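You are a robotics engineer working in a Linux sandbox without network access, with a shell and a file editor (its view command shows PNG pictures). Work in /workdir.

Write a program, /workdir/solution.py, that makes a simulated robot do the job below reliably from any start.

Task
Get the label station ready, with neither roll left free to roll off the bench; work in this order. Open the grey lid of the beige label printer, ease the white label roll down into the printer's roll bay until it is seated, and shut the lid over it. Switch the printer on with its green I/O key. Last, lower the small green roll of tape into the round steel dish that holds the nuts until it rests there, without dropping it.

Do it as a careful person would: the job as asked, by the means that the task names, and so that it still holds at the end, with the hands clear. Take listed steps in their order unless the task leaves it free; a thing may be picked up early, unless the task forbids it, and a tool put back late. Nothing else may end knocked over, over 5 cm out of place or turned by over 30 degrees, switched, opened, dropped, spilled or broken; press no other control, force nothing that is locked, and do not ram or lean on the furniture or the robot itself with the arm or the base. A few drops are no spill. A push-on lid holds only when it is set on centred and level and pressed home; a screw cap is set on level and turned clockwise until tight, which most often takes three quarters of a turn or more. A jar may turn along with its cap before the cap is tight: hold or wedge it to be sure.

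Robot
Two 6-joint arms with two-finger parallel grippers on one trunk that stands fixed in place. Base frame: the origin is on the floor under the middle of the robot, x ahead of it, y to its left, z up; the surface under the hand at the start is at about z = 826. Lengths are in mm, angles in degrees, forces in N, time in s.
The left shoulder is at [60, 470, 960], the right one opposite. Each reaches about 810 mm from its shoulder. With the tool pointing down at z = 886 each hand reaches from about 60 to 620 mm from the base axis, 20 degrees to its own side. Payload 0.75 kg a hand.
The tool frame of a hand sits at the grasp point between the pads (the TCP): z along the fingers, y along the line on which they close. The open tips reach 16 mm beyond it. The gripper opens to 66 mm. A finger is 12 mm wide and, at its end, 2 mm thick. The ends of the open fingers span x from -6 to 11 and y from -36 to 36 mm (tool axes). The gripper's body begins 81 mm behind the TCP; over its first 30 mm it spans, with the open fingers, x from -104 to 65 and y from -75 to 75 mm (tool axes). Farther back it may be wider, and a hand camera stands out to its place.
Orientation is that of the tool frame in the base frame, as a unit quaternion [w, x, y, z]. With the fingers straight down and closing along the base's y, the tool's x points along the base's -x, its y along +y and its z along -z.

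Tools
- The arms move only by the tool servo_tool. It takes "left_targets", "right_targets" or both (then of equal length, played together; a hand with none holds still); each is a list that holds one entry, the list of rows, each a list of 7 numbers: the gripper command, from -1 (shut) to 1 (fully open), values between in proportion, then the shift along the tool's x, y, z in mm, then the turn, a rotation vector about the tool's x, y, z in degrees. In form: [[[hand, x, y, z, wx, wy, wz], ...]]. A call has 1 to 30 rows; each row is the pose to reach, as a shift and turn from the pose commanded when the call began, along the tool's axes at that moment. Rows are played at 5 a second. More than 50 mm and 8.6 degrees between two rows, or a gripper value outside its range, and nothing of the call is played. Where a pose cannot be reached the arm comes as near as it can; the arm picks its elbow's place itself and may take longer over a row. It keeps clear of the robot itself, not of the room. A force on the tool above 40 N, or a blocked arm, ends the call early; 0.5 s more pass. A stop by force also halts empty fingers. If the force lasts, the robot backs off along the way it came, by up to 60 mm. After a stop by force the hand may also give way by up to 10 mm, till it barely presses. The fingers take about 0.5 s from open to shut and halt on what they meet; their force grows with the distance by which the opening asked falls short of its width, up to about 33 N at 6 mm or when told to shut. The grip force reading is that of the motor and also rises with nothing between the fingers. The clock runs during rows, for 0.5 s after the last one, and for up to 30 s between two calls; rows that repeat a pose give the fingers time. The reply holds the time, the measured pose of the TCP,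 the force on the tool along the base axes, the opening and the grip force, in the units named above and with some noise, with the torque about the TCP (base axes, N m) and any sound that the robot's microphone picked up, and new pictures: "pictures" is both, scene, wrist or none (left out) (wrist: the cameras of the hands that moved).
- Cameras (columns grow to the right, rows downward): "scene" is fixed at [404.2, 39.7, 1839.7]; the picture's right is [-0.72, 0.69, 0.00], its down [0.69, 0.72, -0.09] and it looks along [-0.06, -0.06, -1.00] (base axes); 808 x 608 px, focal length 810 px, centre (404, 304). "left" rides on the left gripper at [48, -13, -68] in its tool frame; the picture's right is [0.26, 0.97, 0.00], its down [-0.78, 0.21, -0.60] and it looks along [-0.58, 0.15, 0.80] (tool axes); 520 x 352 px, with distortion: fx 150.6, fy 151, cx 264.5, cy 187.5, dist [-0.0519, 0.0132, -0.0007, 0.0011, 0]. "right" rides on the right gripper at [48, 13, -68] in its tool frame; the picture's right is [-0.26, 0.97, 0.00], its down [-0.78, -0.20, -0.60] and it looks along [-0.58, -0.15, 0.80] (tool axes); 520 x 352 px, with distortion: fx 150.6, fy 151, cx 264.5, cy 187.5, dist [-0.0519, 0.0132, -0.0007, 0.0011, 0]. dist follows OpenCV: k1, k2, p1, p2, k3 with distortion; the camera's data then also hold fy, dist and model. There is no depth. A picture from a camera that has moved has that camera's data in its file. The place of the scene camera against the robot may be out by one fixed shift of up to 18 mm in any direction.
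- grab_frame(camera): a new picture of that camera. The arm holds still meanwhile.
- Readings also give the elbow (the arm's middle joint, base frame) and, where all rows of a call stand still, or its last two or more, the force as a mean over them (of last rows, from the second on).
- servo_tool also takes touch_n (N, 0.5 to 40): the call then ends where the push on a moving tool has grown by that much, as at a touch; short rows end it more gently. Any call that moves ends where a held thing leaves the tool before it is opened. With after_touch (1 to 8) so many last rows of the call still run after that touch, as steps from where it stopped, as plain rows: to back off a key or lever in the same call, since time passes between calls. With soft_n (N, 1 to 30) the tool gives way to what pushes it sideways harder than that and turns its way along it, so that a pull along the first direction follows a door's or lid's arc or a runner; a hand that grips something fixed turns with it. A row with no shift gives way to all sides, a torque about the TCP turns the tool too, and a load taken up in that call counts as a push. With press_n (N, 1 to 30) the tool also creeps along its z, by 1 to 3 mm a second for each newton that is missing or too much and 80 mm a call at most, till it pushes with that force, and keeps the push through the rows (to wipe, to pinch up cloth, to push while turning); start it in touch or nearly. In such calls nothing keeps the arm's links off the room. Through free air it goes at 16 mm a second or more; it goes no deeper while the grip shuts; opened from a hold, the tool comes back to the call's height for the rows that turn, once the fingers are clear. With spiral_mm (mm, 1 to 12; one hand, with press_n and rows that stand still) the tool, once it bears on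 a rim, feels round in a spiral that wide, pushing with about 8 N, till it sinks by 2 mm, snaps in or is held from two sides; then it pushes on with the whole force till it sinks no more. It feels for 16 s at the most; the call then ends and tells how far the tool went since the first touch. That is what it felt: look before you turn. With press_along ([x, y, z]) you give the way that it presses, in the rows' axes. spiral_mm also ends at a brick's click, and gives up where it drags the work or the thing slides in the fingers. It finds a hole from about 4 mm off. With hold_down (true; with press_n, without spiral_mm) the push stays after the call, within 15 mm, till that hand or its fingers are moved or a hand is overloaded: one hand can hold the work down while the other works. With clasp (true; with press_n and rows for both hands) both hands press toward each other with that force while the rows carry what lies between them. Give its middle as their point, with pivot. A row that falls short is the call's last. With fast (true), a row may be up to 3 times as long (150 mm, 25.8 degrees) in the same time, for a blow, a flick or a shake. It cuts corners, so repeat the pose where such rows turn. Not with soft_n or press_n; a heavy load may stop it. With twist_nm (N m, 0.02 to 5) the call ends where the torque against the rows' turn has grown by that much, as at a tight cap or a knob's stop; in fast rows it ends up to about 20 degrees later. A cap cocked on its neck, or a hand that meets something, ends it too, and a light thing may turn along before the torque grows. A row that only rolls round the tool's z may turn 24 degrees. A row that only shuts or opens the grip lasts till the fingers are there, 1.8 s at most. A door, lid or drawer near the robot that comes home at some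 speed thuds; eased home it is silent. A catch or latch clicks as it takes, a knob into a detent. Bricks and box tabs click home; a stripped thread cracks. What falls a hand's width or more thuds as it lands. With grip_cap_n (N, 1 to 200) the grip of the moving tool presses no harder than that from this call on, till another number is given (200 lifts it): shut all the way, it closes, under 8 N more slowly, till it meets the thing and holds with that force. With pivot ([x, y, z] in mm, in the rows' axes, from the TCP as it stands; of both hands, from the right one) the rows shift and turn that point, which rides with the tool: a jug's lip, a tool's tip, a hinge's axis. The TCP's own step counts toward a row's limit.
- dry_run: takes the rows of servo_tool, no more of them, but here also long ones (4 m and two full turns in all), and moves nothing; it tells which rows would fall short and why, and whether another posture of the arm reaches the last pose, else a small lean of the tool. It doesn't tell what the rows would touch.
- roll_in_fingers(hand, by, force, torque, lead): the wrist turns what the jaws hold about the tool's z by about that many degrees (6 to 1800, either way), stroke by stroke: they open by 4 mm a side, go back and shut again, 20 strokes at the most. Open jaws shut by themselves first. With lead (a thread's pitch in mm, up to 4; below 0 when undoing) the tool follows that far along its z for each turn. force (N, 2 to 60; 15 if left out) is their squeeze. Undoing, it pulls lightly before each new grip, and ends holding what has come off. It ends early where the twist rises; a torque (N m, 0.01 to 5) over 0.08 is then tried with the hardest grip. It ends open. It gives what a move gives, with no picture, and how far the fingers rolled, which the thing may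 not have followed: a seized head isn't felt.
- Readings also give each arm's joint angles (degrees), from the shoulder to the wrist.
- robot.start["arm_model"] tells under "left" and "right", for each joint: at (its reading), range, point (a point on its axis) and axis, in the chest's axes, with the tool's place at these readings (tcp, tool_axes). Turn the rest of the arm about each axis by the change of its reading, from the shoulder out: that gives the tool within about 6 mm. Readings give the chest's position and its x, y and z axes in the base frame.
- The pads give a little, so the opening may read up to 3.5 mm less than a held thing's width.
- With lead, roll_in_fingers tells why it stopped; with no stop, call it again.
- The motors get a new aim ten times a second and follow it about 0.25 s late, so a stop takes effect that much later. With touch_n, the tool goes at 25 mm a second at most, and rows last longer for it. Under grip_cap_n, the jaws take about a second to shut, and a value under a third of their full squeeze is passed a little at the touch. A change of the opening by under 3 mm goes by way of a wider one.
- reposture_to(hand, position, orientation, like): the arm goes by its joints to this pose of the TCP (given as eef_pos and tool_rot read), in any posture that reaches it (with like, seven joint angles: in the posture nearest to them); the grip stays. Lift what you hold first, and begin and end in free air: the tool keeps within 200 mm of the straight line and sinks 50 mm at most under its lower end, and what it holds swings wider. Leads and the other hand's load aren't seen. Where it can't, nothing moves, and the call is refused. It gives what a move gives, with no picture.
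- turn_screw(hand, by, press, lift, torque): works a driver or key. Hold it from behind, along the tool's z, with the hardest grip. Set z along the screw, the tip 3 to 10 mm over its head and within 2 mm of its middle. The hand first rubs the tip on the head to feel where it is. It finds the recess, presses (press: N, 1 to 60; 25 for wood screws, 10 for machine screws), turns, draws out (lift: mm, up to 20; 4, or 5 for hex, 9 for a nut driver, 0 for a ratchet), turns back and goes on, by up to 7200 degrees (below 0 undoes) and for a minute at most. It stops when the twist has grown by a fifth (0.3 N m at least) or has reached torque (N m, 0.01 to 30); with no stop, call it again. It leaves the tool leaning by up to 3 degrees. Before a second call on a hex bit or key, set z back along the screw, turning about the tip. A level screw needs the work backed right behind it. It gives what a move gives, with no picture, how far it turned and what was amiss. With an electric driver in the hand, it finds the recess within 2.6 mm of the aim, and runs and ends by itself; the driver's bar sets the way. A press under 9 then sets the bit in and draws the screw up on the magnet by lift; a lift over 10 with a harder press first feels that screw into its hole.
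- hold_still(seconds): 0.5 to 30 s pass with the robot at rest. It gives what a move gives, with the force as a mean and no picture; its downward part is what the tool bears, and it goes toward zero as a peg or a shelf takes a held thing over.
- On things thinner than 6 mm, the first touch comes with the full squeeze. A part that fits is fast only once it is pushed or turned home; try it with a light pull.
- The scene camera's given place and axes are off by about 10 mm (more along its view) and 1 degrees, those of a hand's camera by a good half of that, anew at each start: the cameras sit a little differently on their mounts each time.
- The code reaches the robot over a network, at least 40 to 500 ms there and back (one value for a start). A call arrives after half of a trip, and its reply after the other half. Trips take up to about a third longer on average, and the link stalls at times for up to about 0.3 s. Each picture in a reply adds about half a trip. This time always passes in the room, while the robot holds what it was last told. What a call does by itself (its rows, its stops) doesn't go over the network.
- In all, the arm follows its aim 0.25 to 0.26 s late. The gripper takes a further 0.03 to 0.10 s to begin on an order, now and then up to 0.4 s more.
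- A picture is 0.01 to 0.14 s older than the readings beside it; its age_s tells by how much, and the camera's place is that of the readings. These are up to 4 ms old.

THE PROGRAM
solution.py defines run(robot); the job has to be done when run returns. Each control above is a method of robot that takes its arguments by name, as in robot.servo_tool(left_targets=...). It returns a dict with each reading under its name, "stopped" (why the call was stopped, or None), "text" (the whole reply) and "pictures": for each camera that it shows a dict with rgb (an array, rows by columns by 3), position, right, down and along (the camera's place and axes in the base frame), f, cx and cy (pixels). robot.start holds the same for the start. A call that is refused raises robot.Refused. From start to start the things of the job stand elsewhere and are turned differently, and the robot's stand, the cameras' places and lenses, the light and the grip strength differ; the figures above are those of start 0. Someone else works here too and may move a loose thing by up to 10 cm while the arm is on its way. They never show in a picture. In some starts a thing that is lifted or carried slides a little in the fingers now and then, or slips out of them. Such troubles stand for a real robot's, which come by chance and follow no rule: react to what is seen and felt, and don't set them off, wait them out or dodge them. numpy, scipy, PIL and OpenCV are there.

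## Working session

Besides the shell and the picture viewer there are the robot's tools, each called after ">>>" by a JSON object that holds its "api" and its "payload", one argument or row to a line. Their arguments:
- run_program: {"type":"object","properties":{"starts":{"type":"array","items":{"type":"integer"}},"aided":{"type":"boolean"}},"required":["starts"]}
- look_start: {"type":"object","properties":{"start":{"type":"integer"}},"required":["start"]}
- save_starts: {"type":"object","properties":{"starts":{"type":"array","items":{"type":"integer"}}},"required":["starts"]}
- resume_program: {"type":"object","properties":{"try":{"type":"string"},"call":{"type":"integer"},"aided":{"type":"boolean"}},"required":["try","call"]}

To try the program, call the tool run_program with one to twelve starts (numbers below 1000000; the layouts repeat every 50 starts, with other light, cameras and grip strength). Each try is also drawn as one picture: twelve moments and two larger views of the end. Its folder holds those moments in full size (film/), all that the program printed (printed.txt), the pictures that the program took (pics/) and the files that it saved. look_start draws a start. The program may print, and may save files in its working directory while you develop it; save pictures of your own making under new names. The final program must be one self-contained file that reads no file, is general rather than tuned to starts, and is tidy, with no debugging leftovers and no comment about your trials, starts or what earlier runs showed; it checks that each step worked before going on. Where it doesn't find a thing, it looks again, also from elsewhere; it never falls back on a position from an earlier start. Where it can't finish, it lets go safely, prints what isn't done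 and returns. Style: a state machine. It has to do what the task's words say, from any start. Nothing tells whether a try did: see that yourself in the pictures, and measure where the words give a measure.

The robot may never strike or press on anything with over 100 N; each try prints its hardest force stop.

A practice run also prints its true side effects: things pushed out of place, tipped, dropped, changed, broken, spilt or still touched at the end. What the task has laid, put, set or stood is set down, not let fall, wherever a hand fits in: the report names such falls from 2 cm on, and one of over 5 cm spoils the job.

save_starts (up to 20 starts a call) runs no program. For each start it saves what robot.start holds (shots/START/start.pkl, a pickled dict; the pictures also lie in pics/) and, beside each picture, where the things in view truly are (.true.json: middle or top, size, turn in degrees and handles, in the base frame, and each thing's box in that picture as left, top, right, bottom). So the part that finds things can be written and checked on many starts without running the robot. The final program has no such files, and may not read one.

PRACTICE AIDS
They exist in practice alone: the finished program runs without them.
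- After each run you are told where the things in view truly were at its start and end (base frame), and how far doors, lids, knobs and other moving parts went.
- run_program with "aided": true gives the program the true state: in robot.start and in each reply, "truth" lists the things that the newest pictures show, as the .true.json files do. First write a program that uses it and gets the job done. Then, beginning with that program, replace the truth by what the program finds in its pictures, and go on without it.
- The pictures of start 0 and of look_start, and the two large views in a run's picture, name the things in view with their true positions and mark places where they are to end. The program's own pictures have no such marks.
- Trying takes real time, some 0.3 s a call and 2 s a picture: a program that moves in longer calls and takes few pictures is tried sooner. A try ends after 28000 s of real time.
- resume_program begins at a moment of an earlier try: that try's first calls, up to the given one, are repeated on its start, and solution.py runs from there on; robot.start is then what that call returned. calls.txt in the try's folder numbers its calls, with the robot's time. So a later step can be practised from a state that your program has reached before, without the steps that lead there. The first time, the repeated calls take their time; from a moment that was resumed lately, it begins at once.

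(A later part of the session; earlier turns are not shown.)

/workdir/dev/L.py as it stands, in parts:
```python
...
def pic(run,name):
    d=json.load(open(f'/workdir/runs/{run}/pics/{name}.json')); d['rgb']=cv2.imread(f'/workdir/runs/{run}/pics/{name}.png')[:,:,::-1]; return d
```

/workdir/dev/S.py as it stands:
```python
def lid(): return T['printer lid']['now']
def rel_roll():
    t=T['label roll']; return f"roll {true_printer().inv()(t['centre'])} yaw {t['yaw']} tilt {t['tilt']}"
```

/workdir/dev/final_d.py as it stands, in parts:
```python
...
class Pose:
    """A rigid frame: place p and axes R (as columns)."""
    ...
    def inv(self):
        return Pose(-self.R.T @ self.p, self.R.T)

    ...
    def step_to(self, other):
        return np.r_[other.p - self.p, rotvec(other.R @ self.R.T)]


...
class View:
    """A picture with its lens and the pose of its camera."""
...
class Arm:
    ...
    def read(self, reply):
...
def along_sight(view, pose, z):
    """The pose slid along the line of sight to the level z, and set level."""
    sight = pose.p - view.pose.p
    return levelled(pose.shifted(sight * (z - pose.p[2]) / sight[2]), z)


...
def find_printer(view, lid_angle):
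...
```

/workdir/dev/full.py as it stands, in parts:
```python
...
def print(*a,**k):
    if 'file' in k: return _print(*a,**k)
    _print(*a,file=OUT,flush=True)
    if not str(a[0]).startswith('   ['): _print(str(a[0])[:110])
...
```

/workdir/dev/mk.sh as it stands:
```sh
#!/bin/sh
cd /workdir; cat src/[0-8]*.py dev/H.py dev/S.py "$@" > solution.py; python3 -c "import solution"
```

View /workdir/dev/c.jpg

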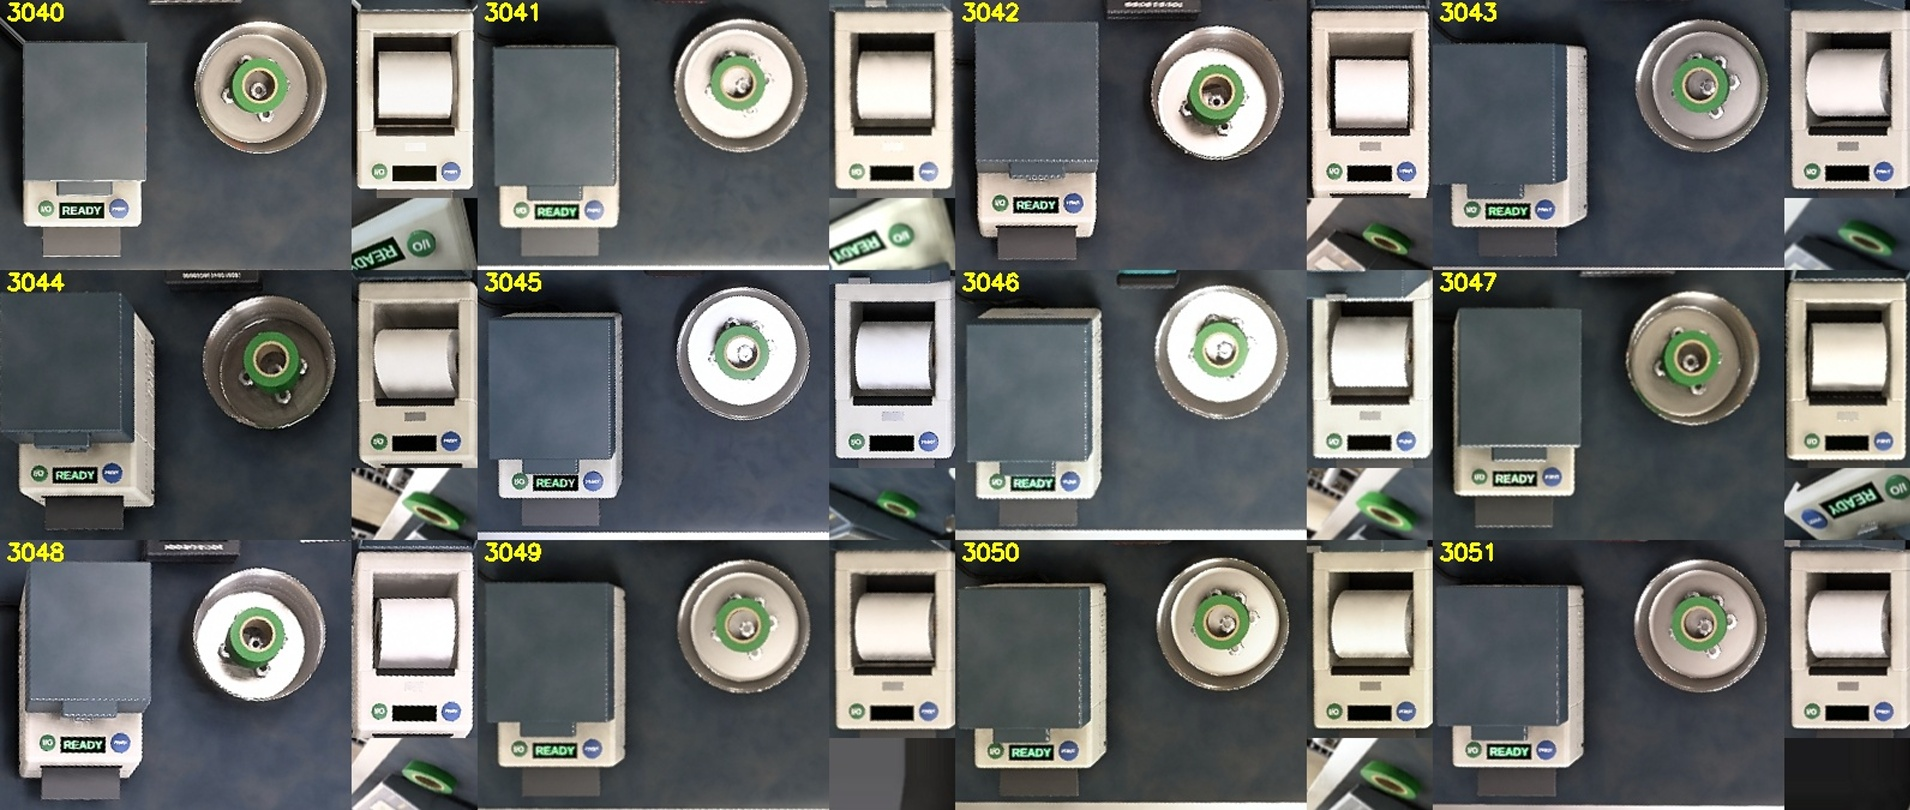

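>>> {"api": "run_program", "payload": {
  "starts": [3020,3021,3022,3023,3024,3025,3026,3027,3028,3029,3030,3031]
}}

```text
start 3020: the program ran to its end; ended at 351 s after 177 calls; force stops 0; side effects: none; picture: runs/042_start3020/film.png
truly, at the start (base frame, mm): printer lid middle [457.0, 95.0, 928.0], turned to -0.0 degrees (shut 0.0, open 105.0); label roll middle [349.0, -90.0, 864.0], turned -148.0 degrees; printer power key middle [355.0, 135.0, 901.0], slid to -0.0 (shut 0.0, open 2.0); insulating tape middle [444.0, -252.0, 835.0], turned -98.0 degrees; parts dish top [490.0, -110.0, 840.0], turned -90.0 degrees; print key middle [355.0, 55.0, 901.0], slid to -0.0 (shut 0.0, open 2.0); nut middle [460.0, -122.0, 844.0], turned 25.0 degrees; nut middle [482.0, -80.0, 844.0], turned -21.0 degrees; nut middle [488.0, -113.0, 844.0], turned 2.0 degrees; nut middle [494.0, -141.0, 844.0], turned -90.0 degrees; steel parts dish middle [490.0, -110.0, 847.0], turned -90.0 degrees; label printer middle [417.0, 95.0, 864.0], turned -90.0 degrees; nut middle [516.0, -126.0, 844.0], turned -67.0 degrees; nut middle [520.0, -99.0, 844.0], turned -44.0 degrees; label printer plug middle [585.0, 263.0, 906.0], turned 0.0 degrees; barcode scanner middle [638.0, -40.0, 922.0], turned -90.0 degrees
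truly, at the end (base frame, mm): printer lid middle [457.0, 95.0, 928.0], turned to -0.0 degrees (shut 0.0, open 105.0); printer's roll bay top [458.0, 95.0, 838.0], turned -90.0 degrees; printer power key middle [355.0, 135.0, 901.0], slid to -0.0 (shut 0.0, open 2.0); insulating tape middle [493.0, -110.0, 857.0], turned -98.0 degrees; parts dish top [490.0, -110.0, 840.0], turned -90.0 degrees; scale power key middle [322.0, -560.0, 869.0], slid to -0.0 (shut 0.0, open 2.0); tare key middle [322.0, -600.0, 869.0], slid to -0.0 (shut 0.0, open 2.0); parts scale middle [425.0, -485.0, 863.0], turned -90.0 degrees
truly, parts that move: printer lid turns from 0 (shut) to 105 (open) degrees: -0 at the start, -0 to 93.6 on the way, -0 at the end; printer power key slides from 0 (shut) to 2 (open) mm: -0 at the start, -0 to 1.5 on the way, -0 at the end; print key slides from 0 (shut) to 2 (open) mm: -0 at the start, -0 to -0 on the way, -0 at the end; scale power key slides from 0 (shut) to 2 (open) mm: -0 at the start, -0 to -0 on the way, -0 at the end; tare key slides from 0 (shut) to 2 (open) mm: -0 at the start, -0 to -0 on the way, -0 at the end; scanner trigger slides from 0 (shut) to 4 (open) mm: -0 at the start, -0 to -0 on the way, -0 at the end; left bench drawer slides from 0 (shut) to 360 (open) mm: 0 at the start, 0 to 0 on the way, 0 at the end
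The label station is ready.

start 3021: the program ran to its end; ended at 253 s after 94 calls; force stops 0; side effects: none; picture: runs/042_start3021/film.png
truly, at the start (base frame, mm): printer lid middle [407.0, 145.0, 928.0], turned to -0.0 degrees (shut 0.0, open 105.0); label roll middle [245.0, -66.0, 864.0], turned -168.0 degrees; printer power key middle [305.0, 185.0, 901.0], slid to -0.0 (shut 0.0, open 2.0); insulating tape middle [268.0, -205.0, 835.0], turned 39.0 degrees; parts dish top [440.0, -60.0, 840.0], turned -90.0 degrees; print key middle [305.0, 105.0, 901.0], slid to -0.0 (shut 0.0, open 2.0); label printer middle [367.0, 145.0, 864.0], turned -90.0 degrees; nut middle [410.0, -72.0, 844.0], turned 25.0 degrees; nut middle [438.0, -63.0, 844.0], turned 2.0 degrees; nut middle [444.0, -91.0, 844.0], turned -90.0 degrees; nut middle [432.0, -30.0, 844.0], turned -21.0 degrees; steel parts dish middle [440.0, -60.0, 847.0], turned -90.0 degrees; nut middle [466.0, -76.0, 844.0], turned -67.0 degrees; nut middle [470.0, -49.0, 844.0], turned -44.0 degrees; barcode scanner middle [588.0, 10.0, 922.0], turned -90.0 degrees; label printer plug middle [535.0, 313.0, 906.0], turned 0.0 degrees
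truly, at the end (base frame, mm): printer lid middle [514.0, 145.0, 980.0], turned to 92.3 degrees (shut 0.0, open 105.0); label roll middle [271.0, -39.0, 864.0], turned 180.0 degrees; printer's roll bay top [408.0, 145.0, 838.0], turned -90.0 degrees; printer power key middle [305.0, 185.0, 901.0], slid to -0.0 (shut 0.0, open 2.0); insulating tape middle [268.0, -205.0, 835.0], turned 39.0 degrees; parts dish top [440.0, -60.0, 840.0], turned -90.0 degrees; scale power key middle [272.0, -510.0, 869.0], slid to -0.0 (shut 0.0, open 2.0); tare key middle [272.0, -550.0, 869.0], slid to -0.0 (shut 0.0, open 2.0); parts scale middle [375.0, -435.0, 863.0], turned -90.0 degrees
truly, parts that move: printer lid turns from 0 (shut) to 105 (open) degrees: -0 at the start, -0 to 93.5 on the way, 92.3 at the end; printer power key slides from 0 (shut) to 2 (open) mm: -0 at the start, -0 to -0 on the way, -0 at the end; print key slides from 0 (shut) to 2 (open) mm: -0 at the start, -0 to -0 on the way, -0 at the end; scale power key slides from 0 (shut) to 2 (open) mm: -0 at the start, -0 to -0 on the way, -0 at the end; tare key slides from 0 (shut) to 2 (open) mm: -0 at the start, -0 to -0 on the way, -0 at the end; scanner trigger slides from 0 (shut) to 4 (open) mm: -0 at the start, -0 to -0 on the way, -0 at the end; left bench drawer slides from 0 (shut) to 360 (open) mm: 0 at the start, 0 to 0 on the way, 0 at the end
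shove_roll: the hand cannot get there
shove_roll: the hand cannot get there
shove_roll: the hand cannot get there
shove_roll: the hand cannot get there
shove_roll: the hand cannot get there
shove_roll: the hand cannot get there
Not done: seat the label roll; shut the lid; switch the printer on; lay the tape in the dish.

start 3022: the program ran to its end; ended at 334 s after 140 calls; force stops 0; side effects: none; picture: runs/042_start3022/film.png
truly, at the start (base frame, mm): printer lid middle [507.0, 95.0, 928.0], turned to -0.0 degrees (shut 0.0, open 105.0); label roll middle [336.0, -128.0, 864.0], turned 81.0 degrees; printer power key middle [405.0, 135.0, 901.0], slid to -0.0 (shut 0.0, open 2.0); insulating tape middle [503.0, -243.0, 835.0], turned 104.0 degrees; parts dish top [540.0, -110.0, 840.0], turned -90.0 degrees; print key middle [405.0, 55.0, 901.0], slid to -0.0 (shut 0.0, open 2.0); nut middle [510.0, -122.0, 844.0], turned 25.0 degrees; nut middle [532.0, -80.0, 844.0], turned -21.0 degrees; nut middle [538.0, -113.0, 844.0], turned 2.0 degrees; nut middle [544.0, -141.0, 844.0], turned -90.0 degrees; steel parts dish middle [540.0, -110.0, 847.0], turned -90.0 degrees; label printer middle [467.0, 95.0, 864.0], turned -90.0 degrees; nut middle [566.0, -126.0, 844.0], turned -67.0 degrees; nut middle [570.0, -99.0, 844.0], turned -44.0 degrees
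truly, at the end (base frame, mm): printer lid middle [507.0, 95.0, 928.0], turned to -0.0 degrees (shut 0.0, open 105.0); printer's roll bay top [508.0, 95.0, 838.0], turned -90.0 degrees; printer power key middle [405.0, 135.0, 901.0], slid to -0.0 (shut 0.0, open 2.0); insulating tape middle [541.0, -109.0, 857.0], turned 104.0 degrees; parts dish top [540.0, -110.0, 840.0], turned -90.0 degrees; scale power key middle [372.0, -560.0, 869.0], slid to -0.0 (shut 0.0, open 2.0); tare key middle [372.0, -600.0, 869.0], slid to -0.0 (shut 0.0, open 2.0); parts scale middle [475.0, -485.0, 863.0], turned -90.0 degrees
truly, parts that move: printer lid turns from 0 (shut) to 105 (open) degrees: -0 at the start, -0 to 94 on the way, -0 at the end; printer power key slides from 0 (shut) to 2 (open) mm: -0 at the start, -0 to 1.5 on the way, -0 at the end; print key slides from 0 (shut) to 2 (open) mm: -0 at the start, -0 to -0 on the way, -0 at the end; scale power key slides from 0 (shut) to 2 (open) mm: -0 at the start, -0 to -0 on the way, -0 at the end; tare key slides from 0 (shut) to 2 (open) mm: -0 at the start, -0 to -0 on the way, -0 at the end; left bench drawer slides from 0 (shut) to 360 (open) mm: 0 at the start, 0 to 0 on the way, 0 at the end; scanner trigger slides from 0 (shut) to 4 (open) mm: -0 at the start, -0 to -0 on the way, -0 at the end
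The label station is ready.

start 3023: the program ran to its end; ended at 365 s after 163 calls; force stops 0; side effects: none; picture: runs/042_start3023/film.png
truly, at the start (base frame, mm): printer lid middle [407.0, 45.0, 928.0], turned to -0.0 degrees (shut 0.0, open 105.0); label roll middle [253.0, -266.0, 864.0], turned 11.0 degrees; printer power key middle [305.0, 85.0, 901.0], slid to -0.0 (shut 0.0, open 2.0); insulating tape middle [430.0, -323.0, 835.0], turned -110.0 degrees; parts dish top [440.0, -160.0, 840.0], turned -90.0 degrees; print key middle [305.0, 5.0, 901.0], slid to -0.0 (shut 0.0, open 2.0); nut middle [410.0, -172.0, 844.0], turned 25.0 degrees; nut middle [438.0, -163.0, 844.0], turned 2.0 degrees; nut middle [444.0, -191.0, 844.0], turned -90.0 degrees; nut middle [432.0, -130.0, 844.0], turned -21.0 degrees; steel parts dish middle [440.0, -160.0, 847.0], turned -90.0 degrees; nut middle [466.0, -176.0, 844.0], turned -67.0 degrees; nut middle [470.0, -149.0, 844.0], turned -44.0 degrees; barcode scanner middle [588.0, -90.0, 922.0], turned -90.0 degrees; label printer middle [367.0, 45.0, 864.0], turned -90.0 degrees; label printer plug middle [535.0, 213.0, 906.0], turned 0.0 degrees
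truly, at the end (base frame, mm): printer lid middle [407.0, 45.0, 928.0], turned to -0.0 degrees (shut 0.0, open 105.0); printer's roll bay top [408.0, 45.0, 838.0], turned -90.0 degrees; printer power key middle [305.0, 85.0, 901.0], slid to -0.0 (shut 0.0, open 2.0); insulating tape middle [442.0, -160.0, 857.0], turned -111.0 degrees; parts dish top [440.0, -160.0, 840.0], turned -90.0 degrees; scale power key middle [272.0, -610.0, 869.0], slid to -0.0 (shut 0.0, open 2.0); tare key middle [272.0, -650.0, 869.0], slid to -0.0 (shut 0.0, open 2.0); parts scale middle [375.0, -535.0, 863.0], turned -90.0 degrees
truly, parts that move: printer lid turns from 0 (shut) to 105 (open) degrees: -0 at the start, -0 to 92.6 on the way, -0 at the end; printer power key slides from 0 (shut) to 2 (open) mm: -0 at the start, -0 to 1.5 on the way, -0 at the end; print key slides from 0 (shut) to 2 (open) mm: -0 at the start, -0 to -0 on the way, -0 at the end; scale power key slides from 0 (shut) to 2 (open) mm: -0 at the start, -0 to -0 on the way, -0 at the end; tare key slides from 0 (shut) to 2 (open) mm: -0 at the start, -0 to -0 on the way, -0 at the end; scanner trigger slides from 0 (shut) to 4 (open) mm: -0 at the start, -0 to -0 on the way, -0 at the end; left bench drawer slides from 0 (shut) to 360 (open) mm: 0 at the start, 0 to 0 on the way, 0 at the end
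The label station is ready.

start 3024: the program ran to its end; ended at 365 s after 162 calls; force stops 0; side effects: none; picture: runs/042_start3024/film.png
truly, at the start (base frame, mm): printer lid middle [457.0, 145.0, 928.0], turned to -0.0 degrees (shut 0.0, open 105.0); label roll middle [347.0, -154.0, 864.0], turned -179.0 degrees; printer's roll bay top [458.0, 145.0, 838.0], turned -90.0 degrees; printer power key middle [355.0, 185.0, 901.0], slid to -0.0 (shut 0.0, open 2.0); insulating tape middle [507.0, -194.0, 835.0], turned 145.0 degrees; parts dish top [490.0, -60.0, 840.0], turned -90.0 degrees; print key middle [355.0, 105.0, 901.0], slid to -0.0 (shut 0.0, open 2.0); scale power key middle [322.0, -510.0, 869.0], slid to -0.0 (shut 0.0, open 2.0); tare key middle [322.0, -550.0, 869.0], slid to -0.0 (shut 0.0, open 2.0); parts scale middle [425.0, -435.0, 863.0], turned -90.0 degrees; label printer middle [417.0, 145.0, 864.0], turned -90.0 degrees; nut middle [482.0, -30.0, 844.0], turned -21.0 degrees; nut middle [460.0, -72.0, 844.0], turned 25.0 degrees; nut middle [488.0, -63.0, 844.0], turned 2.0 degrees; steel parts dish middle [490.0, -60.0, 847.0], turned -90.0 degrees
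truly, at the end (base frame, mm): printer lid middle [457.0, 145.0, 928.0], turned to -0.0 degrees (shut 0.0, open 105.0); printer power key middle [355.0, 185.0, 901.0], slid to -0.0 (shut 0.0, open 2.0); insulating tape middle [493.0, -61.0, 857.0], turned 151.0 degrees; parts dish top [490.0, -60.0, 840.0], turned -90.0 degrees; scale power key middle [322.0, -510.0, 869.0], slid to -0.0 (shut 0.0, open 2.0); tare key middle [322.0, -550.0, 869.0], slid to -0.0 (shut 0.0, open 2.0); parts scale middle [425.0, -435.0, 863.0], turned -90.0 degrees
truly, parts that move: printer lid turns from 0 (shut) to 105 (open) degrees: -0 at the start, -0 to 94.2 on the way, -0 at the end; printer power key slides from 0 (shut) to 2 (open) mm: -0 at the start, -0 to 1.5 on the way, -0 at the end; print key slides from 0 (shut) to 2 (open) mm: -0 at the start, -0 to -0 on the way, -0 at the end; scale power key slides from 0 (shut) to 2 (open) mm: -0 at the start, -0 to -0 on the way, -0 at the end; tare key slides from 0 (shut) to 2 (open) mm: -0 at the start, -0 to -0 on the way, -0 at the end; scanner trigger slides from 0 (shut) to 4 (open) mm: -0 at the start, -0 to -0 on the way, -0 at the end; left bench drawer slides from 0 (shut) to 360 (open) mm: 0 at the start, 0 to 0 on the way, 0 at the end
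The label station is ready.

start 3025: the program ran to its end; ended at 316 s after 138 calls; force stops 0; side effects: none; picture: runs/042_start3025/film.png
truly, at the start (base frame, mm): printer lid middle [407.0, 145.0, 928.0], turned to -0.0 degrees (shut 0.0, open 105.0); label roll middle [285.0, -55.0, 864.0], turned -11.0 degrees; printer power key middle [305.0, 185.0, 901.0], slid to -0.0 (shut 0.0, open 2.0); insulating tape middle [235.0, -174.0, 835.0], turned 123.0 degrees; parts dish top [440.0, -60.0, 840.0], turned -90.0 degrees; print key middle [305.0, 105.0, 901.0], slid to -0.0 (shut 0.0, open 2.0); label printer middle [367.0, 145.0, 864.0], turned -90.0 degrees; nut middle [410.0, -72.0, 844.0], turned 25.0 degrees; nut middle [438.0, -63.0, 844.0], turned 2.0 degrees; nut middle [444.0, -91.0, 844.0], turned -90.0 degrees; nut middle [432.0, -30.0, 844.0], turned -21.0 degrees; steel parts dish middle [440.0, -60.0, 847.0], turned -90.0 degrees; nut middle [466.0, -76.0, 844.0], turned -67.0 degrees; nut middle [470.0, -49.0, 844.0], turned -44.0 degrees; barcode scanner middle [588.0, 10.0, 922.0], turned -90.0 degrees; label printer plug middle [535.0, 313.0, 906.0], turned 0.0 degrees
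truly, at the end (base frame, mm): printer lid middle [407.0, 145.0, 928.0], turned to -0.0 degrees (shut 0.0, open 105.0); printer power key middle [305.0, 185.0, 901.0], slid to -0.0 (shut 0.0, open 2.0); insulating tape middle [441.0, -60.0, 857.0], turned 136.0 degrees; parts dish top [440.0, -60.0, 840.0], turned -90.0 degrees; scale power key middle [272.0, -510.0, 869.0], slid to -0.0 (shut 0.0, open 2.0); tare key middle [272.0, -550.0, 869.0], slid to -0.0 (shut 0.0, open 2.0); parts scale middle [375.0, -435.0, 863.0], turned -90.0 degrees; label printer plug middle [535.0, 313.0, 906.0], turned 0.0 degrees
truly, parts that move: printer lid turns from 0 (shut) to 105 (open) degrees: -0 at the start, -0 to 93.3 on the way, -0 at the end; printer power key slides from 0 (shut) to 2 (open) mm: -0 at the start, -0 to 1.5 on the way, -0 at the end; print key slides from 0 (shut) to 2 (open) mm: -0 at the start, -0 to -0 on the way, -0 at the end; scale power key slides from 0 (shut) to 2 (open) mm: -0 at the start, -0 to -0 on the way, -0 at the end; tare key slides from 0 (shut) to 2 (open) mm: -0 at the start, -0 to -0 on the way, -0 at the end; come key slides from 0 (shut) to 2 (open) mm: -0 at the start, -0 to -0 on the way, -0 at the end; scanner trigger slides from 0 (shut) to 4 (open) mm: -0 at the start, -0 to -0 on the way, -0 at the end; left bench drawer slides from 0 (shut) to 360 (open) mm: 0 at the start, 0 to 0 on the way, 0 at the end
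The label station is ready.

start 3026: the program ran to its end; ended at 337 s after 161 calls; force stops 0; side effects: none; picture: runs/042_start3026/film.png
truly, at the start (base frame, mm): printer lid middle [407.0, 95.0, 928.0], turned to -0.0 degrees (shut 0.0, open 105.0); label roll middle [285.0, -171.0, 864.0], turned 18.0 degrees; printer power key middle [305.0, 135.0, 901.0], slid to -0.0 (shut 0.0, open 2.0); insulating tape middle [264.0, -280.0, 835.0], turned -111.0 degrees; parts dish top [440.0, -110.0, 840.0], turned -90.0 degrees; print key middle [305.0, 55.0, 901.0], slid to -0.0 (shut 0.0, open 2.0); nut middle [410.0, -122.0, 844.0], turned 25.0 degrees; nut middle [438.0, -113.0, 844.0], turned 2.0 degrees; nut middle [432.0, -80.0, 844.0], turned -21.0 degrees; nut middle [444.0, -141.0, 844.0], turned -90.0 degrees; steel parts dish middle [440.0, -110.0, 847.0], turned -90.0 degrees; nut middle [466.0, -126.0, 844.0], turned -67.0 degrees; nut middle [470.0, -99.0, 844.0], turned -44.0 degrees; label printer middle [367.0, 95.0, 864.0], turned -90.0 degrees; barcode scanner middle [588.0, -40.0, 922.0], turned -90.0 degrees
truly, at the end (base frame, mm): printer lid middle [407.0, 95.0, 928.0], turned to -0.0 degrees (shut 0.0, open 105.0); printer's roll bay top [408.0, 95.0, 838.0], turned -90.0 degrees; printer power key middle [305.0, 135.0, 901.0], slid to -0.0 (shut 0.0, open 2.0); insulating tape middle [441.0, -109.0, 857.0], turned -111.0 degrees; parts dish top [440.0, -110.0, 840.0], turned -90.0 degrees; scale power key middle [272.0, -560.0, 869.0], slid to -0.0 (shut 0.0, open 2.0); tare key middle [272.0, -600.0, 869.0], slid to -0.0 (shut 0.0, open 2.0); parts scale middle [375.0, -485.0, 863.0], turned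 -90.0 degrees
truly, parts that move: printer lid turns from 0 (shut) to 105 (open) degrees: -0 at the start, -0 to 93.4 on the way, -0 at the end; printer power key slides from 0 (shut) to 2 (open) mm: -0 at the start, -0 to 1.5 on the way, -0 at the end; print key slides from 0 (shut) to 2 (open) mm: -0 at the start, -0 to -0 on the way, -0 at the end; scale power key slides from 0 (shut) to 2 (open) mm: -0 at the start, -0 to -0 on the way, -0 at the end; tare key slides from 0 (shut) to 2 (open) mm: -0 at the start, -0 to -0 on the way, -0 at the end; scanner trigger slides from 0 (shut) to 4 (open) mm: -0 at the start, -0 to -0 on the way, -0 at the end; left bench drawer slides from 0 (shut) to 360 (open) mm: 0 at the start, 0 to 0 on the way, 0 at the end; right bench drawer slides from 0 (shut) to 360 (open) mm: 0 at the start, 0 to 0 on the way, 0 at the end
The label station is ready.

start 3027: the program ran to its end; ended at 374 s after 169 calls; force stops 0; side effects: none; picture: runs/042_start3027/film.png
truly, at the start (base frame, mm): printer lid middle [407.0, 45.0, 928.0], turned to -0.0 degrees (shut 0.0, open 105.0); label roll middle [280.0, -85.0, 864.0], turned 118.0 degrees; printer power key middle [305.0, 85.0, 901.0], slid to -0.0 (shut 0.0, open 2.0); insulating tape middle [254.0, -281.0, 835.0], turned 32.0 degrees; parts dish top [440.0, -160.0, 840.0], turned -90.0 degrees; print key middle [305.0, 5.0, 901.0], slid to -0.0 (shut 0.0, open 2.0); label printer middle [367.0, 45.0, 864.0], turned -90.0 degrees; nut middle [410.0, -172.0, 844.0], turned 25.0 degrees; nut middle [432.0, -130.0, 844.0], turned -21.0 degrees; nut middle [438.0, -163.0, 844.0], turned 2.0 degrees; steel parts dish middle [440.0, -160.0, 847.0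], turned -90.0 degrees; nut middle [444.0, -191.0, 844.0], turned -90.0 degrees; label printer plug middle [535.0, 213.0, 906.0], turned 0.0 degrees; nut middle [466.0, -176.0, 844.0], turned -67.0 degrees; nut middle [470.0, -149.0, 844.0], turned -44.0 degrees; label printer cord middle [509.0, 137.0, 836.0]
truly, at the end (base frame, mm): printer lid middle [407.0, 45.0, 928.0], turned to -0.0 degrees (shut 0.0, open 105.0); printer's roll bay top [408.0, 45.0, 838.0], turned -90.0 degrees; printer power key middle [305.0, 85.0, 901.0], slid to -0.0 (shut 0.0, open 2.0); insulating tape middle [441.0, -159.0, 857.0], turned 41.0 degrees; parts dish top [440.0, -160.0, 840.0], turned -90.0 degrees; scale power key middle [272.0, -610.0, 869.0], slid to -0.0 (shut 0.0, open 2.0); tare key middle [272.0, -650.0, 869.0], slid to -0.0 (shut 0.0, open 2.0); parts scale middle [375.0, -535.0, 863.0], turned -90.0 degrees
truly, parts that move: printer lid turns from 0 (shut) to 105 (open) degrees: -0 at the start, -0 to 93 on the way, -0 at the end; printer power key slides from 0 (shut) to 2 (open) mm: -0 at the start, -0 to 1.5 on the way, -0 at the end; print key slides from 0 (shut) to 2 (open) mm: -0 at the start, -0 to -0 on the way, -0 at the end; scale power key slides from 0 (shut) to 2 (open) mm: -0 at the start, -0 to -0 on the way, -0 at the end; tare key slides from 0 (shut) to 2 (open) mm: -0 at the start, -0 to -0 on the way, -0 at the end; scanner trigger slides from 0 (shut) to 4 (open) mm: -0 at the start, -0 to -0 on the way, -0 at the end; left bench drawer slides from 0 (shut) to 360 (open) mm: 0 at the start, 0 to 0 on the way, 0 at the end
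A thing is not where it was; looking again.
The label station is ready.

start 3028: the program ran to its end; ended at 437 s after 182 calls; force stops 0; side effects: none; picture: runs/042_start3028/film.png
truly, at the start (base frame, mm): printer lid middle [457.0, 145.0, 928.0], turned to -0.0 degrees (shut 0.0, open 105.0); label roll middle [294.0, -147.0, 864.0], turned 8.0 degrees; printer power key middle [355.0, 185.0, 901.0], slid to -0.0 (shut 0.0, open 2.0); insulating tape middle [419.0, -218.0, 835.0], turned 129.0 degrees; parts dish top [490.0, -60.0, 840.0], turned -90.0 degrees; print key middle [355.0, 105.0, 901.0], slid to -0.0 (shut 0.0, open 2.0); label printer middle [417.0, 145.0, 864.0], turned -90.0 degrees; nut middle [460.0, -72.0, 844.0], turned 25.0 degrees; nut middle [488.0, -63.0, 844.0], turned 2.0 degrees; nut middle [494.0, -91.0, 844.0], turned -90.0 degrees; nut middle [482.0, -30.0, 844.0], turned -21.0 degrees; steel parts dish middle [490.0, -60.0, 847.0], turned -90.0 degrees; nut middle [516.0, -76.0, 844.0], turned -67.0 degrees; nut middle [520.0, -49.0, 844.0], turned -44.0 degrees
truly, at the end (base frame, mm): printer lid middle [457.0, 145.0, 928.0], turned to -0.0 degrees (shut 0.0, open 105.0); printer power key middle [355.0, 185.0, 901.0], slid to -0.0 (shut 0.0, open 2.0); insulating tape middle [492.0, -59.0, 857.0], turned 119.0 degrees; parts dish top [490.0, -60.0, 840.0], turned -90.0 degrees; scale power key middle [322.0, -510.0, 869.0], slid to -0.0 (shut 0.0, open 2.0); tare key middle [322.0, -550.0, 869.0], slid to -0.0 (shut 0.0, open 2.0); parts scale middle [425.0, -435.0, 863.0], turned -90.0 degrees
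truly, parts that move: printer lid turns from 0 (shut) to 105 (open) degrees: -0 at the start, -0 to 95.4 on the way, -0 at the end; printer power key slides from 0 (shut) to 2 (open) mm: -0 at the start, -0 to 1.5 on the way, -0 at the end; print key slides from 0 (shut) to 2 (open) mm: -0 at the start, -0 to -0 on the way, -0 at the end; scale power key slides from 0 (shut) to 2 (open) mm: -0 at the start, -0 to -0 on the way, -0 at the end; tare key slides from 0 (shut) to 2 (open) mm: -0 at the start, -0 to -0 on the way, -0 at the end; scanner trigger slides from 0 (shut) to 4 (open) mm: -0 at the start, -0 to -0 on the way, -0 at the end; left bench drawer slides from 0 (shut) to 360 (open) mm: 0 at the start, 0 to 0 on the way, 0 at the end
A thing is not where it was; looking again.
The label station is ready.

start 3029: the program ran to its end; ended at 377 s after 164 calls; force stops 0; side effects: none; picture: runs/042_start3029/film.png
truly, at the start (base frame, mm): printer lid middle [457.0, 145.0, 928.0], turned to -0.0 degrees (shut 0.0, open 105.0); label roll middle [336.0, 16.0, 864.0], turned 25.0 degrees; printer power key middle [355.0, 185.0, 901.0], slid to -0.0 (shut 0.0, open 2.0); insulating tape middle [383.0, -181.0, 835.0], turned 1.0 degrees; parts dish top [490.0, -60.0, 840.0], turned -90.0 degrees; print key middle [355.0, 105.0, 901.0], slid to -0.0 (shut 0.0, open 2.0); label printer middle [417.0, 145.0, 864.0], turned -90.0 degrees; nut middle [460.0, -72.0, 844.0], turned 25.0 degrees; nut middle [488.0, -63.0, 844.0], turned 2.0 degrees; nut middle [494.0, -91.0, 844.0], turned -90.0 degrees; nut middle [482.0, -30.0, 844.0], turned -21.0 degrees; steel parts dish middle [490.0, -60.0, 847.0], turned -90.0 degrees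; nut middle [516.0, -76.0, 844.0], turned -67.0 degrees; nut middle [520.0, -49.0, 844.0], turned -44.0 degrees; label printer plug middle [585.0, 313.0, 906.0], turned 0.0 degrees; label printer cord middle [559.0, 237.0, 836.0]
truly, at the end (base frame, mm): printer lid middle [457.0, 145.0, 928.0], turned to -0.0 degrees (shut 0.0, open 105.0); printer power key middle [355.0, 185.0, 901.0], slid to -0.0 (shut 0.0, open 2.0); insulating tape middle [492.0, -59.0, 857.0], turned 58.0 degrees; parts dish top [490.0, -60.0, 840.0], turned -90.0 degrees; scale power key middle [322.0, -510.0, 869.0], slid to -0.0 (shut 0.0, open 2.0); tare key middle [322.0, -550.0, 869.0], slid to -0.0 (shut 0.0, open 2.0); parts scale middle [425.0, -435.0, 863.0], turned -90.0 degrees
truly, parts that move: printer lid turns from 0 (shut) to 105 (open) degrees: -0 at the start, -0 to 93.6 on the way, -0 at the end; printer power key slides from 0 (shut) to 2 (open) mm: -0 at the start, -0 to 1.5 on the way, -0 at the end; print key slides from 0 (shut) to 2 (open) mm: -0 at the start, -0 to -0 on the way, -0 at the end; scale power key slides from 0 (shut) to 2 (open) mm: -0 at the start, -0 to -0 on the way, -0 at the end; tare key slides from 0 (shut) to 2 (open) mm: -0 at the start, -0 to -0 on the way, -0 at the end; scanner trigger slides from 0 (shut) to 4 (open) mm: -0 at the start, -0 to -0 on the way, -0 at the end; left bench drawer slides from 0 (shut) to 360 (open) mm: 0 at the start, 0 to 0 on the way, 0 at the end; right bench drawer slides from 0 (shut) to 360 (open) mm: 0 at the start, 0 to 0 on the way, 0 at the end
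A thing is not where it was; looking again.
The label station is ready.

start 3030: the program ran to its end; ended at 336 s after 143 calls; force stops 0; side effects: none; picture: runs/042_start3030/film.png
truly, at the start (base frame, mm): printer lid middle [457.0, 145.0, 928.0], turned to -0.0 degrees (shut 0.0, open 105.0); label roll middle [344.0, -148.0, 864.0], turned -60.0 degrees; printer power key middle [355.0, 185.0, 901.0], slid to -0.0 (shut 0.0, open 2.0); insulating tape middle [536.0, -215.0, 835.0], turned 129.0 degrees; parts dish top [490.0, -60.0, 840.0], turned -90.0 degrees; print key middle [355.0, 105.0, 901.0], slid to -0.0 (shut 0.0, open 2.0); label printer middle [417.0, 145.0, 864.0], turned -90.0 degrees; nut middle [460.0, -72.0, 844.0], turned 25.0 degrees; nut middle [482.0, -30.0, 844.0], turned -21.0 degrees; nut middle [488.0, -63.0, 844.0], turned 2.0 degrees; nut middle [494.0, -91.0, 844.0], turned -90.0 degrees; steel parts dish middle [490.0, -60.0, 847.0], turned -90.0 degrees; nut middle [516.0, -76.0, 844.0], turned -67.0 degrees; nut middle [520.0, -49.0, 844.0], turned -44.0 degrees
truly, at the end (base frame, mm): printer lid middle [466.0, 127.0, 928.0], turned to -0.0 degrees (shut 0.0, open 105.0); printer power key middle [360.0, 155.0, 901.0], slid to -0.0 (shut 0.0, open 2.0); insulating tape middle [492.0, -59.0, 857.0], turned 124.0 degrees; parts dish top [490.0, -60.0, 840.0], turned -90.0 degrees; scale power key middle [322.0, -510.0, 869.0], slid to -0.0 (shut 0.0, open 2.0); tare key middle [322.0, -550.0, 869.0], slid to -0.0 (shut 0.0, open 2.0); parts scale middle [425.0, -435.0, 863.0], turned -90.0 degrees
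truly, parts that move: printer lid turns from 0 (shut) to 105 (open) degrees: -0 at the start, -0 to 96.7 on the way, -0 at the end; printer power key slides from 0 (shut) to 2 (open) mm: -0 at the start, -0 to 1.5 on the way, -0 at the end; print key slides from 0 (shut) to 2 (open) mm: -0 at the start, -0 to -0 on the way, -0 at the end; scale power key slides from 0 (shut) to 2 (open) mm: -0 at the start, -0 to -0 on the way, -0 at the end; tare key slides from 0 (shut) to 2 (open) mm: -0 at the start, -0 to -0 on the way, -0 at the end; scanner trigger slides from 0 (shut) to 4 (open) mm: -0 at the start, -0 to -0 on the way, -0 at the end; left bench drawer slides from 0 (shut) to 360 (open) mm: 0 at the start, 0 to 0 on the way, 0 at the end
The label station is ready.

start 3031: the program ran to its end; ended at 319 s after 136 calls; force stops 0; side effects: none; picture: runs/042_start3031/film.png
truly, at the start (base frame, mm): printer lid middle [407.0, 95.0, 928.0], turned to -0.0 degrees (shut 0.0, open 105.0); label roll middle [275.0, -134.0, 864.0], turned -64.0 degrees; printer power key middle [305.0, 135.0, 901.0], slid to -0.0 (shut 0.0, open 2.0); insulating tape middle [301.0, -264.0, 835.0], turned 6.0 degrees; parts dish top [440.0, -110.0, 840.0], turned -90.0 degrees; print key middle [305.0, 55.0, 901.0], slid to -0.0 (shut 0.0, open 2.0); nut middle [410.0, -122.0, 844.0], turned 25.0 degrees; nut middle [438.0, -113.0, 844.0], turned 2.0 degrees; nut middle [432.0, -80.0, 844.0], turned -21.0 degrees; nut middle [444.0, -141.0, 844.0], turned -90.0 degrees; steel parts dish middle [440.0, -110.0, 847.0], turned -90.0 degrees; nut middle [466.0, -126.0, 844.0], turned -67.0 degrees; nut middle [470.0, -99.0, 844.0], turned -44.0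 degrees; label printer middle [367.0, 95.0, 864.0], turned -90.0 degrees; label printer plug middle [535.0, 263.0, 906.0], turned 0.0 degrees; barcode scanner middle [588.0, -40.0, 922.0], turned -90.0 degrees
truly, at the end (base frame, mm): printer lid middle [407.0, 95.0, 928.0], turned to -0.0 degrees (shut 0.0, open 105.0); printer power key middle [305.0, 135.0, 901.0], slid to -0.0 (shut 0.0, open 2.0); insulating tape middle [442.0, -110.0, 857.0], turned 3.0 degrees; parts dish top [440.0, -110.0, 840.0], turned -90.0 degrees; scale power key middle [272.0, -560.0, 869.0], slid to -0.0 (shut 0.0, open 2.0); tare key middle [272.0, -600.0, 869.0], slid to -0.0 (shut 0.0, open 2.0); parts scale middle [375.0, -485.0, 863.0], turned -90.0 degrees
truly, parts that move: printer lid turns from 0 (shut) to 105 (open) degrees: -0 at the start, -0 to 95.1 on the way, -0 at the end; printer power key slides from 0 (shut) to 2 (open) mm: -0 at the start, -0 to 1.5 on the way, -0 at the end; print key slides from 0 (shut) to 2 (open) mm: -0 at the start, -0 to -0 on the way, -0 at the end; scale power key slides from 0 (shut) to 2 (open) mm: -0 at the start, -0 to -0 on the way, -0 at the end; tare key slides from 0 (shut) to 2 (open) mm: -0 at the start, -0 to -0 on the way, -0 at the end; scanner trigger slides from 0 (shut) to 4 (open) mm: -0 at the start, -0 to -0 on the way, -0 at the end; left bench drawer slides from 0 (shut) to 360 (open) mm: 0 at the start, 0 to 0 on the way, 0 at the end
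The label station is ready.
```

```bash
cd /workdir
ls runs/042_start3030/pics | grep png | tr '\n' ' '; echo; cut -c1-110 runs/042_start3030/calls.txt | sed -n 40,100p | awk '{printf "%s | ", $0} NR%3==0{print ""}' | cut -c1-200; python - <<'EOF'
exec(open('dev/L.py').read())
import os
run='042_start3030'; names=sorted(n[:-4] for n in os.listdir(f'runs/{run}/pics') if n.endswith('scene.png'))[2:]
v=View(pic(run,names[0])); P0=find_printer(v,0); TP=Pose([355,145,903]); corr=TP@P0.inv()
for n in names:
    v=View(pic(run,n)); v.pose=corr@v.pose
    for lid in (0,92):
        P=find_printer(v,lid)
        if P: print(n,lid,np.round(TP.step_to(along_sight(v,P,903))[[0,1,5]],1),end=' ; ')
    print()
EOF
```

```text
000_left.png 000_right.png 000_scene.png 007_scene.png 011_left.png 014_left.png 017_left.png 023_left.png 025_left.png 030_right.png 034_right.png 040_right.png 043_right.png 047_right.png 051_scene.png 052_scene.png 062_left.png 069_left.png 075_scene.png 080_left.png 082_left.png 084_left.png 091_left.png 097_left.png 104_left.png 106_left.png 109_scene.png 116_left.png 129_scene.png 132_left.png 140_left.png 142_scene.png 146_right.png 148_right.png 150_right.png 157_right.png 160_right.png 170_scene.png 
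40 134.9 s servo_tool | 41 136.9 s reposture_to | 42 138.8 s reposture_to | 
43 140.4 s reposture_to | 44 141.9 s reposture_to | 45 143.2 s reposture_to | 
46 143.4 s grab_frame | 47 147.3 s servo_tool | 48 148.5 s servo_tool | 
49 155.8 s servo_tool | 50 157.4 s servo_tool | 51 159.3 s servo_tool | 
52 159.5 s grab_frame | 53 161.6 s reposture_to | 54 163.4 s reposture_to | 
55 165.2 s reposture_to | 56 167.2 s reposture_to | 57 167.4 s grab_frame | 
58 174.1 s servo_tool | 59 177.5 s reposture_to | 60 178.4 s servo_tool | 
61 178.6 s grab_frame | 62 180.3 s servo_tool | 63 180.6 s grab_frame | 
64 182.4 s servo_tool | 65 182.7 s grab_frame | 66 183.9 s servo_tool | 
67 186.7 s servo_tool | 68 189.9 s servo_tool | 69 191.0 s servo_tool | 
70 193.2 s servo_tool | 71 193.5 s grab_frame | 72 195.8 s servo_tool | 
73 199.3 s servo_tool | 74 202.8 s servo_tool | 75 206.1 s servo_tool | 
76 206.3 s grab_frame | 77 208.6 s servo_tool | 78 211.7 s servo_tool | 
79 218.5 s servo_tool | 80 222.6 s servo_tool | 81 223.8 s reposture_to | 
82 224.0 s grab_frame | 83 227.9 s reposture_to | 84 228.1 s grab_frame | 
85 232.8 s reposture_to | 86 233.0 s grab_frame | 87 240.9 s servo_tool | 
88 243.0 s reposture_to | 89 244.8 s reposture_to | 90 246.6 s reposture_to | 
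91 247.6 s reposture_to | 92 247.8 s grab_frame | 93 251.3 s servo_tool | 
94 252.6 s servo_tool | 95 253.9 s servo_tool | 96 255.3 s servo_tool | 
97 262.6 s servo_tool | 98 264.4 s servo_tool | 99 266.3 s servo_tool | 
100 267.7 s reposture_to | 
051_scene 0 [0. 0. 0.] ; 
052_scene 0 [0. 0. 0.] ; 
075_scene 0 [-0.1  0.  -0.1] ; 075_scene 92 [-0.1  0.3  0.3] ; 
109_scene 0 [-0.2 -0.  -0.1] ; 109_scene 92 [-0.   0.2  0.2] ; 
129_scene 0 [  9.8 -29.7   6.8] ; 
142_scene 0 [  9.8 -29.7   6.8] ; 
170_scene 0 [  9.8 -29.7   6.8] ; 
```

```bash
cd /workdir; dev/mk.sh dev/full.py; echo built
```

```text
built
```

>>> {"api": "run_program", "payload": {
  "starts": [3030,3021],
  "aided": true
}}

```text
start 3030: the program ran to its end; ended at 315 s after 140 calls; force stops 0; side effects: none; picture: runs/043_start3030/film.png
truly, at the start (base frame, mm): printer lid middle [457.0, 145.0, 928.0], turned to -0.0 degrees (shut 0.0, open 105.0); label roll middle [344.0, -148.0, 864.0], turned -60.0 degrees; printer power key middle [355.0, 185.0, 901.0], slid to -0.0 (shut 0.0, open 2.0); insulating tape middle [536.0, -215.0, 835.0], turned 129.0 degrees; parts dish top [490.0, -60.0, 840.0], turned -90.0 degrees; print key middle [355.0, 105.0, 901.0], slid to -0.0 (shut 0.0, open 2.0); label printer middle [417.0, 145.0, 864.0], turned -90.0 degrees; nut middle [460.0, -72.0, 844.0], turned 25.0 degrees; nut middle [482.0, -30.0, 844.0], turned -21.0 degrees; nut middle [488.0, -63.0, 844.0], turned 2.0 degrees; nut middle [494.0, -91.0, 844.0], turned -90.0 degrees; steel parts dish middle [490.0, -60.0, 847.0], turned -90.0 degrees; nut middle [516.0, -76.0, 844.0], turned -67.0 degrees; nut middle [520.0, -49.0, 844.0], turned -44.0 degrees
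truly, at the end (base frame, mm): printer lid middle [457.0, 145.0, 928.0], turned to -0.0 degrees (shut 0.0, open 105.0); printer power key middle [355.0, 185.0, 901.0], slid to -0.0 (shut 0.0, open 2.0); insulating tape middle [493.0, -59.0, 857.0], turned 128.0 degrees; parts dish top [490.0, -60.0, 840.0], turned -90.0 degrees; scale power key middle [322.0, -510.0, 869.0], slid to -0.0 (shut 0.0, open 2.0); tare key middle [322.0, -550.0, 869.0], slid to -0.0 (shut 0.0, open 2.0); parts scale middle [425.0, -435.0, 863.0], turned -90.0 degrees
truly, parts that move: printer lid turns from 0 (shut) to 105 (open) degrees: -0 at the start, -0 to 93.5 on the way, -0 at the end; printer power key slides from 0 (shut) to 2 (open) mm: -0 at the start, -0 to 1.5 on the way, -0 at the end; print key slides from 0 (shut) to 2 (open) mm: -0 at the start, -0 to -0 on the way, -0 at the end; scale power key slides from 0 (shut) to 2 (open) mm: -0 at the start, -0 to -0 on the way, -0 at the end; tare key slides from 0 (shut) to 2 (open) mm: -0 at the start, -0 to -0 on the way, -0 at the end; scanner trigger slides from 0 (shut) to 4 (open) mm: -0 at the start, -0 to -0 on the way, -0 at the end; left bench drawer slides from 0 (shut) to 360 (open) mm: 0 at the start, 0 to 0 on the way, 0 at the end
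The label station is ready.
find_station open_lid fetch_roll seat_roll check_bay shut_lid switch_on fetch_tape set_tape cpu 72

start 3021: the program ran to its end; ended at 242 s after 91 calls; force stops 0; side effects: none; picture: runs/043_start3021/film.png
truly, at the start (base frame, mm): printer lid middle [407.0, 145.0, 928.0], turned to -0.0 degrees (shut 0.0, open 105.0); label roll middle [245.0, -66.0, 864.0], turned -168.0 degrees; printer power key middle [305.0, 185.0, 901.0], slid to -0.0 (shut 0.0, open 2.0); insulating tape middle [268.0, -205.0, 835.0], turned 39.0 degrees; parts dish top [440.0, -60.0, 840.0], turned -90.0 degrees; print key middle [305.0, 105.0, 901.0], slid to -0.0 (shut 0.0, open 2.0); label printer middle [367.0, 145.0, 864.0], turned -90.0 degrees; nut middle [410.0, -72.0, 844.0], turned 25.0 degrees; nut middle [438.0, -63.0, 844.0], turned 2.0 degrees; nut middle [444.0, -91.0, 844.0], turned -90.0 degrees; nut middle [432.0, -30.0, 844.0], turned -21.0 degrees; steel parts dish middle [440.0, -60.0, 847.0], turned -90.0 degrees; nut middle [466.0, -76.0, 844.0], turned -67.0 degrees; nut middle [470.0, -49.0, 844.0], turned -44.0 degrees; barcode scanner middle [588.0, 10.0, 922.0], turned -90.0 degrees; label printer plug middle [535.0, 313.0, 906.0], turned 0.0 degrees
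truly, at the end (base frame, mm): printer lid middle [514.0, 145.0, 980.0], turned to 92.5 degrees (shut 0.0, open 105.0); label roll middle [273.0, -39.0, 864.0], turned 179.0 degrees; printer's roll bay top [408.0, 145.0, 838.0], turned -90.0 degrees; printer power key middle [305.0, 185.0, 901.0], slid to -0.0 (shut 0.0, open 2.0); insulating tape middle [268.0, -205.0, 835.0], turned 39.0 degrees; parts dish top [440.0, -60.0, 840.0], turned -90.0 degrees; scale power key middle [272.0, -510.0, 869.0], slid to -0.0 (shut 0.0, open 2.0); tare key middle [272.0, -550.0, 869.0], slid to -0.0 (shut 0.0, open 2.0); parts scale middle [375.0, -435.0, 863.0], turned -90.0 degrees
truly, parts that move: printer lid turns from 0 (shut) to 105 (open) degrees: -0 at the start, -0 to 93.1 on the way, 92.5 at the end; printer power key slides from 0 (shut) to 2 (open) mm: -0 at the start, -0 to -0 on the way, -0 at the end; print key slides from 0 (shut) to 2 (open) mm: -0 at the start, -0 to -0 on the way, -0 at the end; scale power key slides from 0 (shut) to 2 (open) mm: -0 at the start, -0 to -0 on the way, -0 at the end; tare key slides from 0 (shut) to 2 (open) mm: -0 at the start, -0 to -0 on the way, -0 at the end; scanner trigger slides from 0 (shut) to 4 (open) mm: -0 at the start, -0 to -0 on the way, -0 at the end; left bench drawer slides from 0 (shut) to 360 (open) mm: 0 at the start, 0 to 0 on the way, 0 at the end
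shove_roll: the hand cannot get there
shove_roll: the hand cannot get there
shove_roll: the hand cannot get there
shove_roll: the hand cannot get there
shove_roll: the hand cannot get there
shove_roll: the hand cannot get there
Not done: seat the label roll; shut the lid; switch the printer on; lay the tape in the dish.
find_station open_lid fetch_roll lay_roll fetch_roll shove_roll recover fetch_roll shove_roll recover fetch_roll shove_roll recover fetch_roll shove_roll recover fetch_roll shove_roll recover fetch_roll shove_roll give_up cpu 87
```

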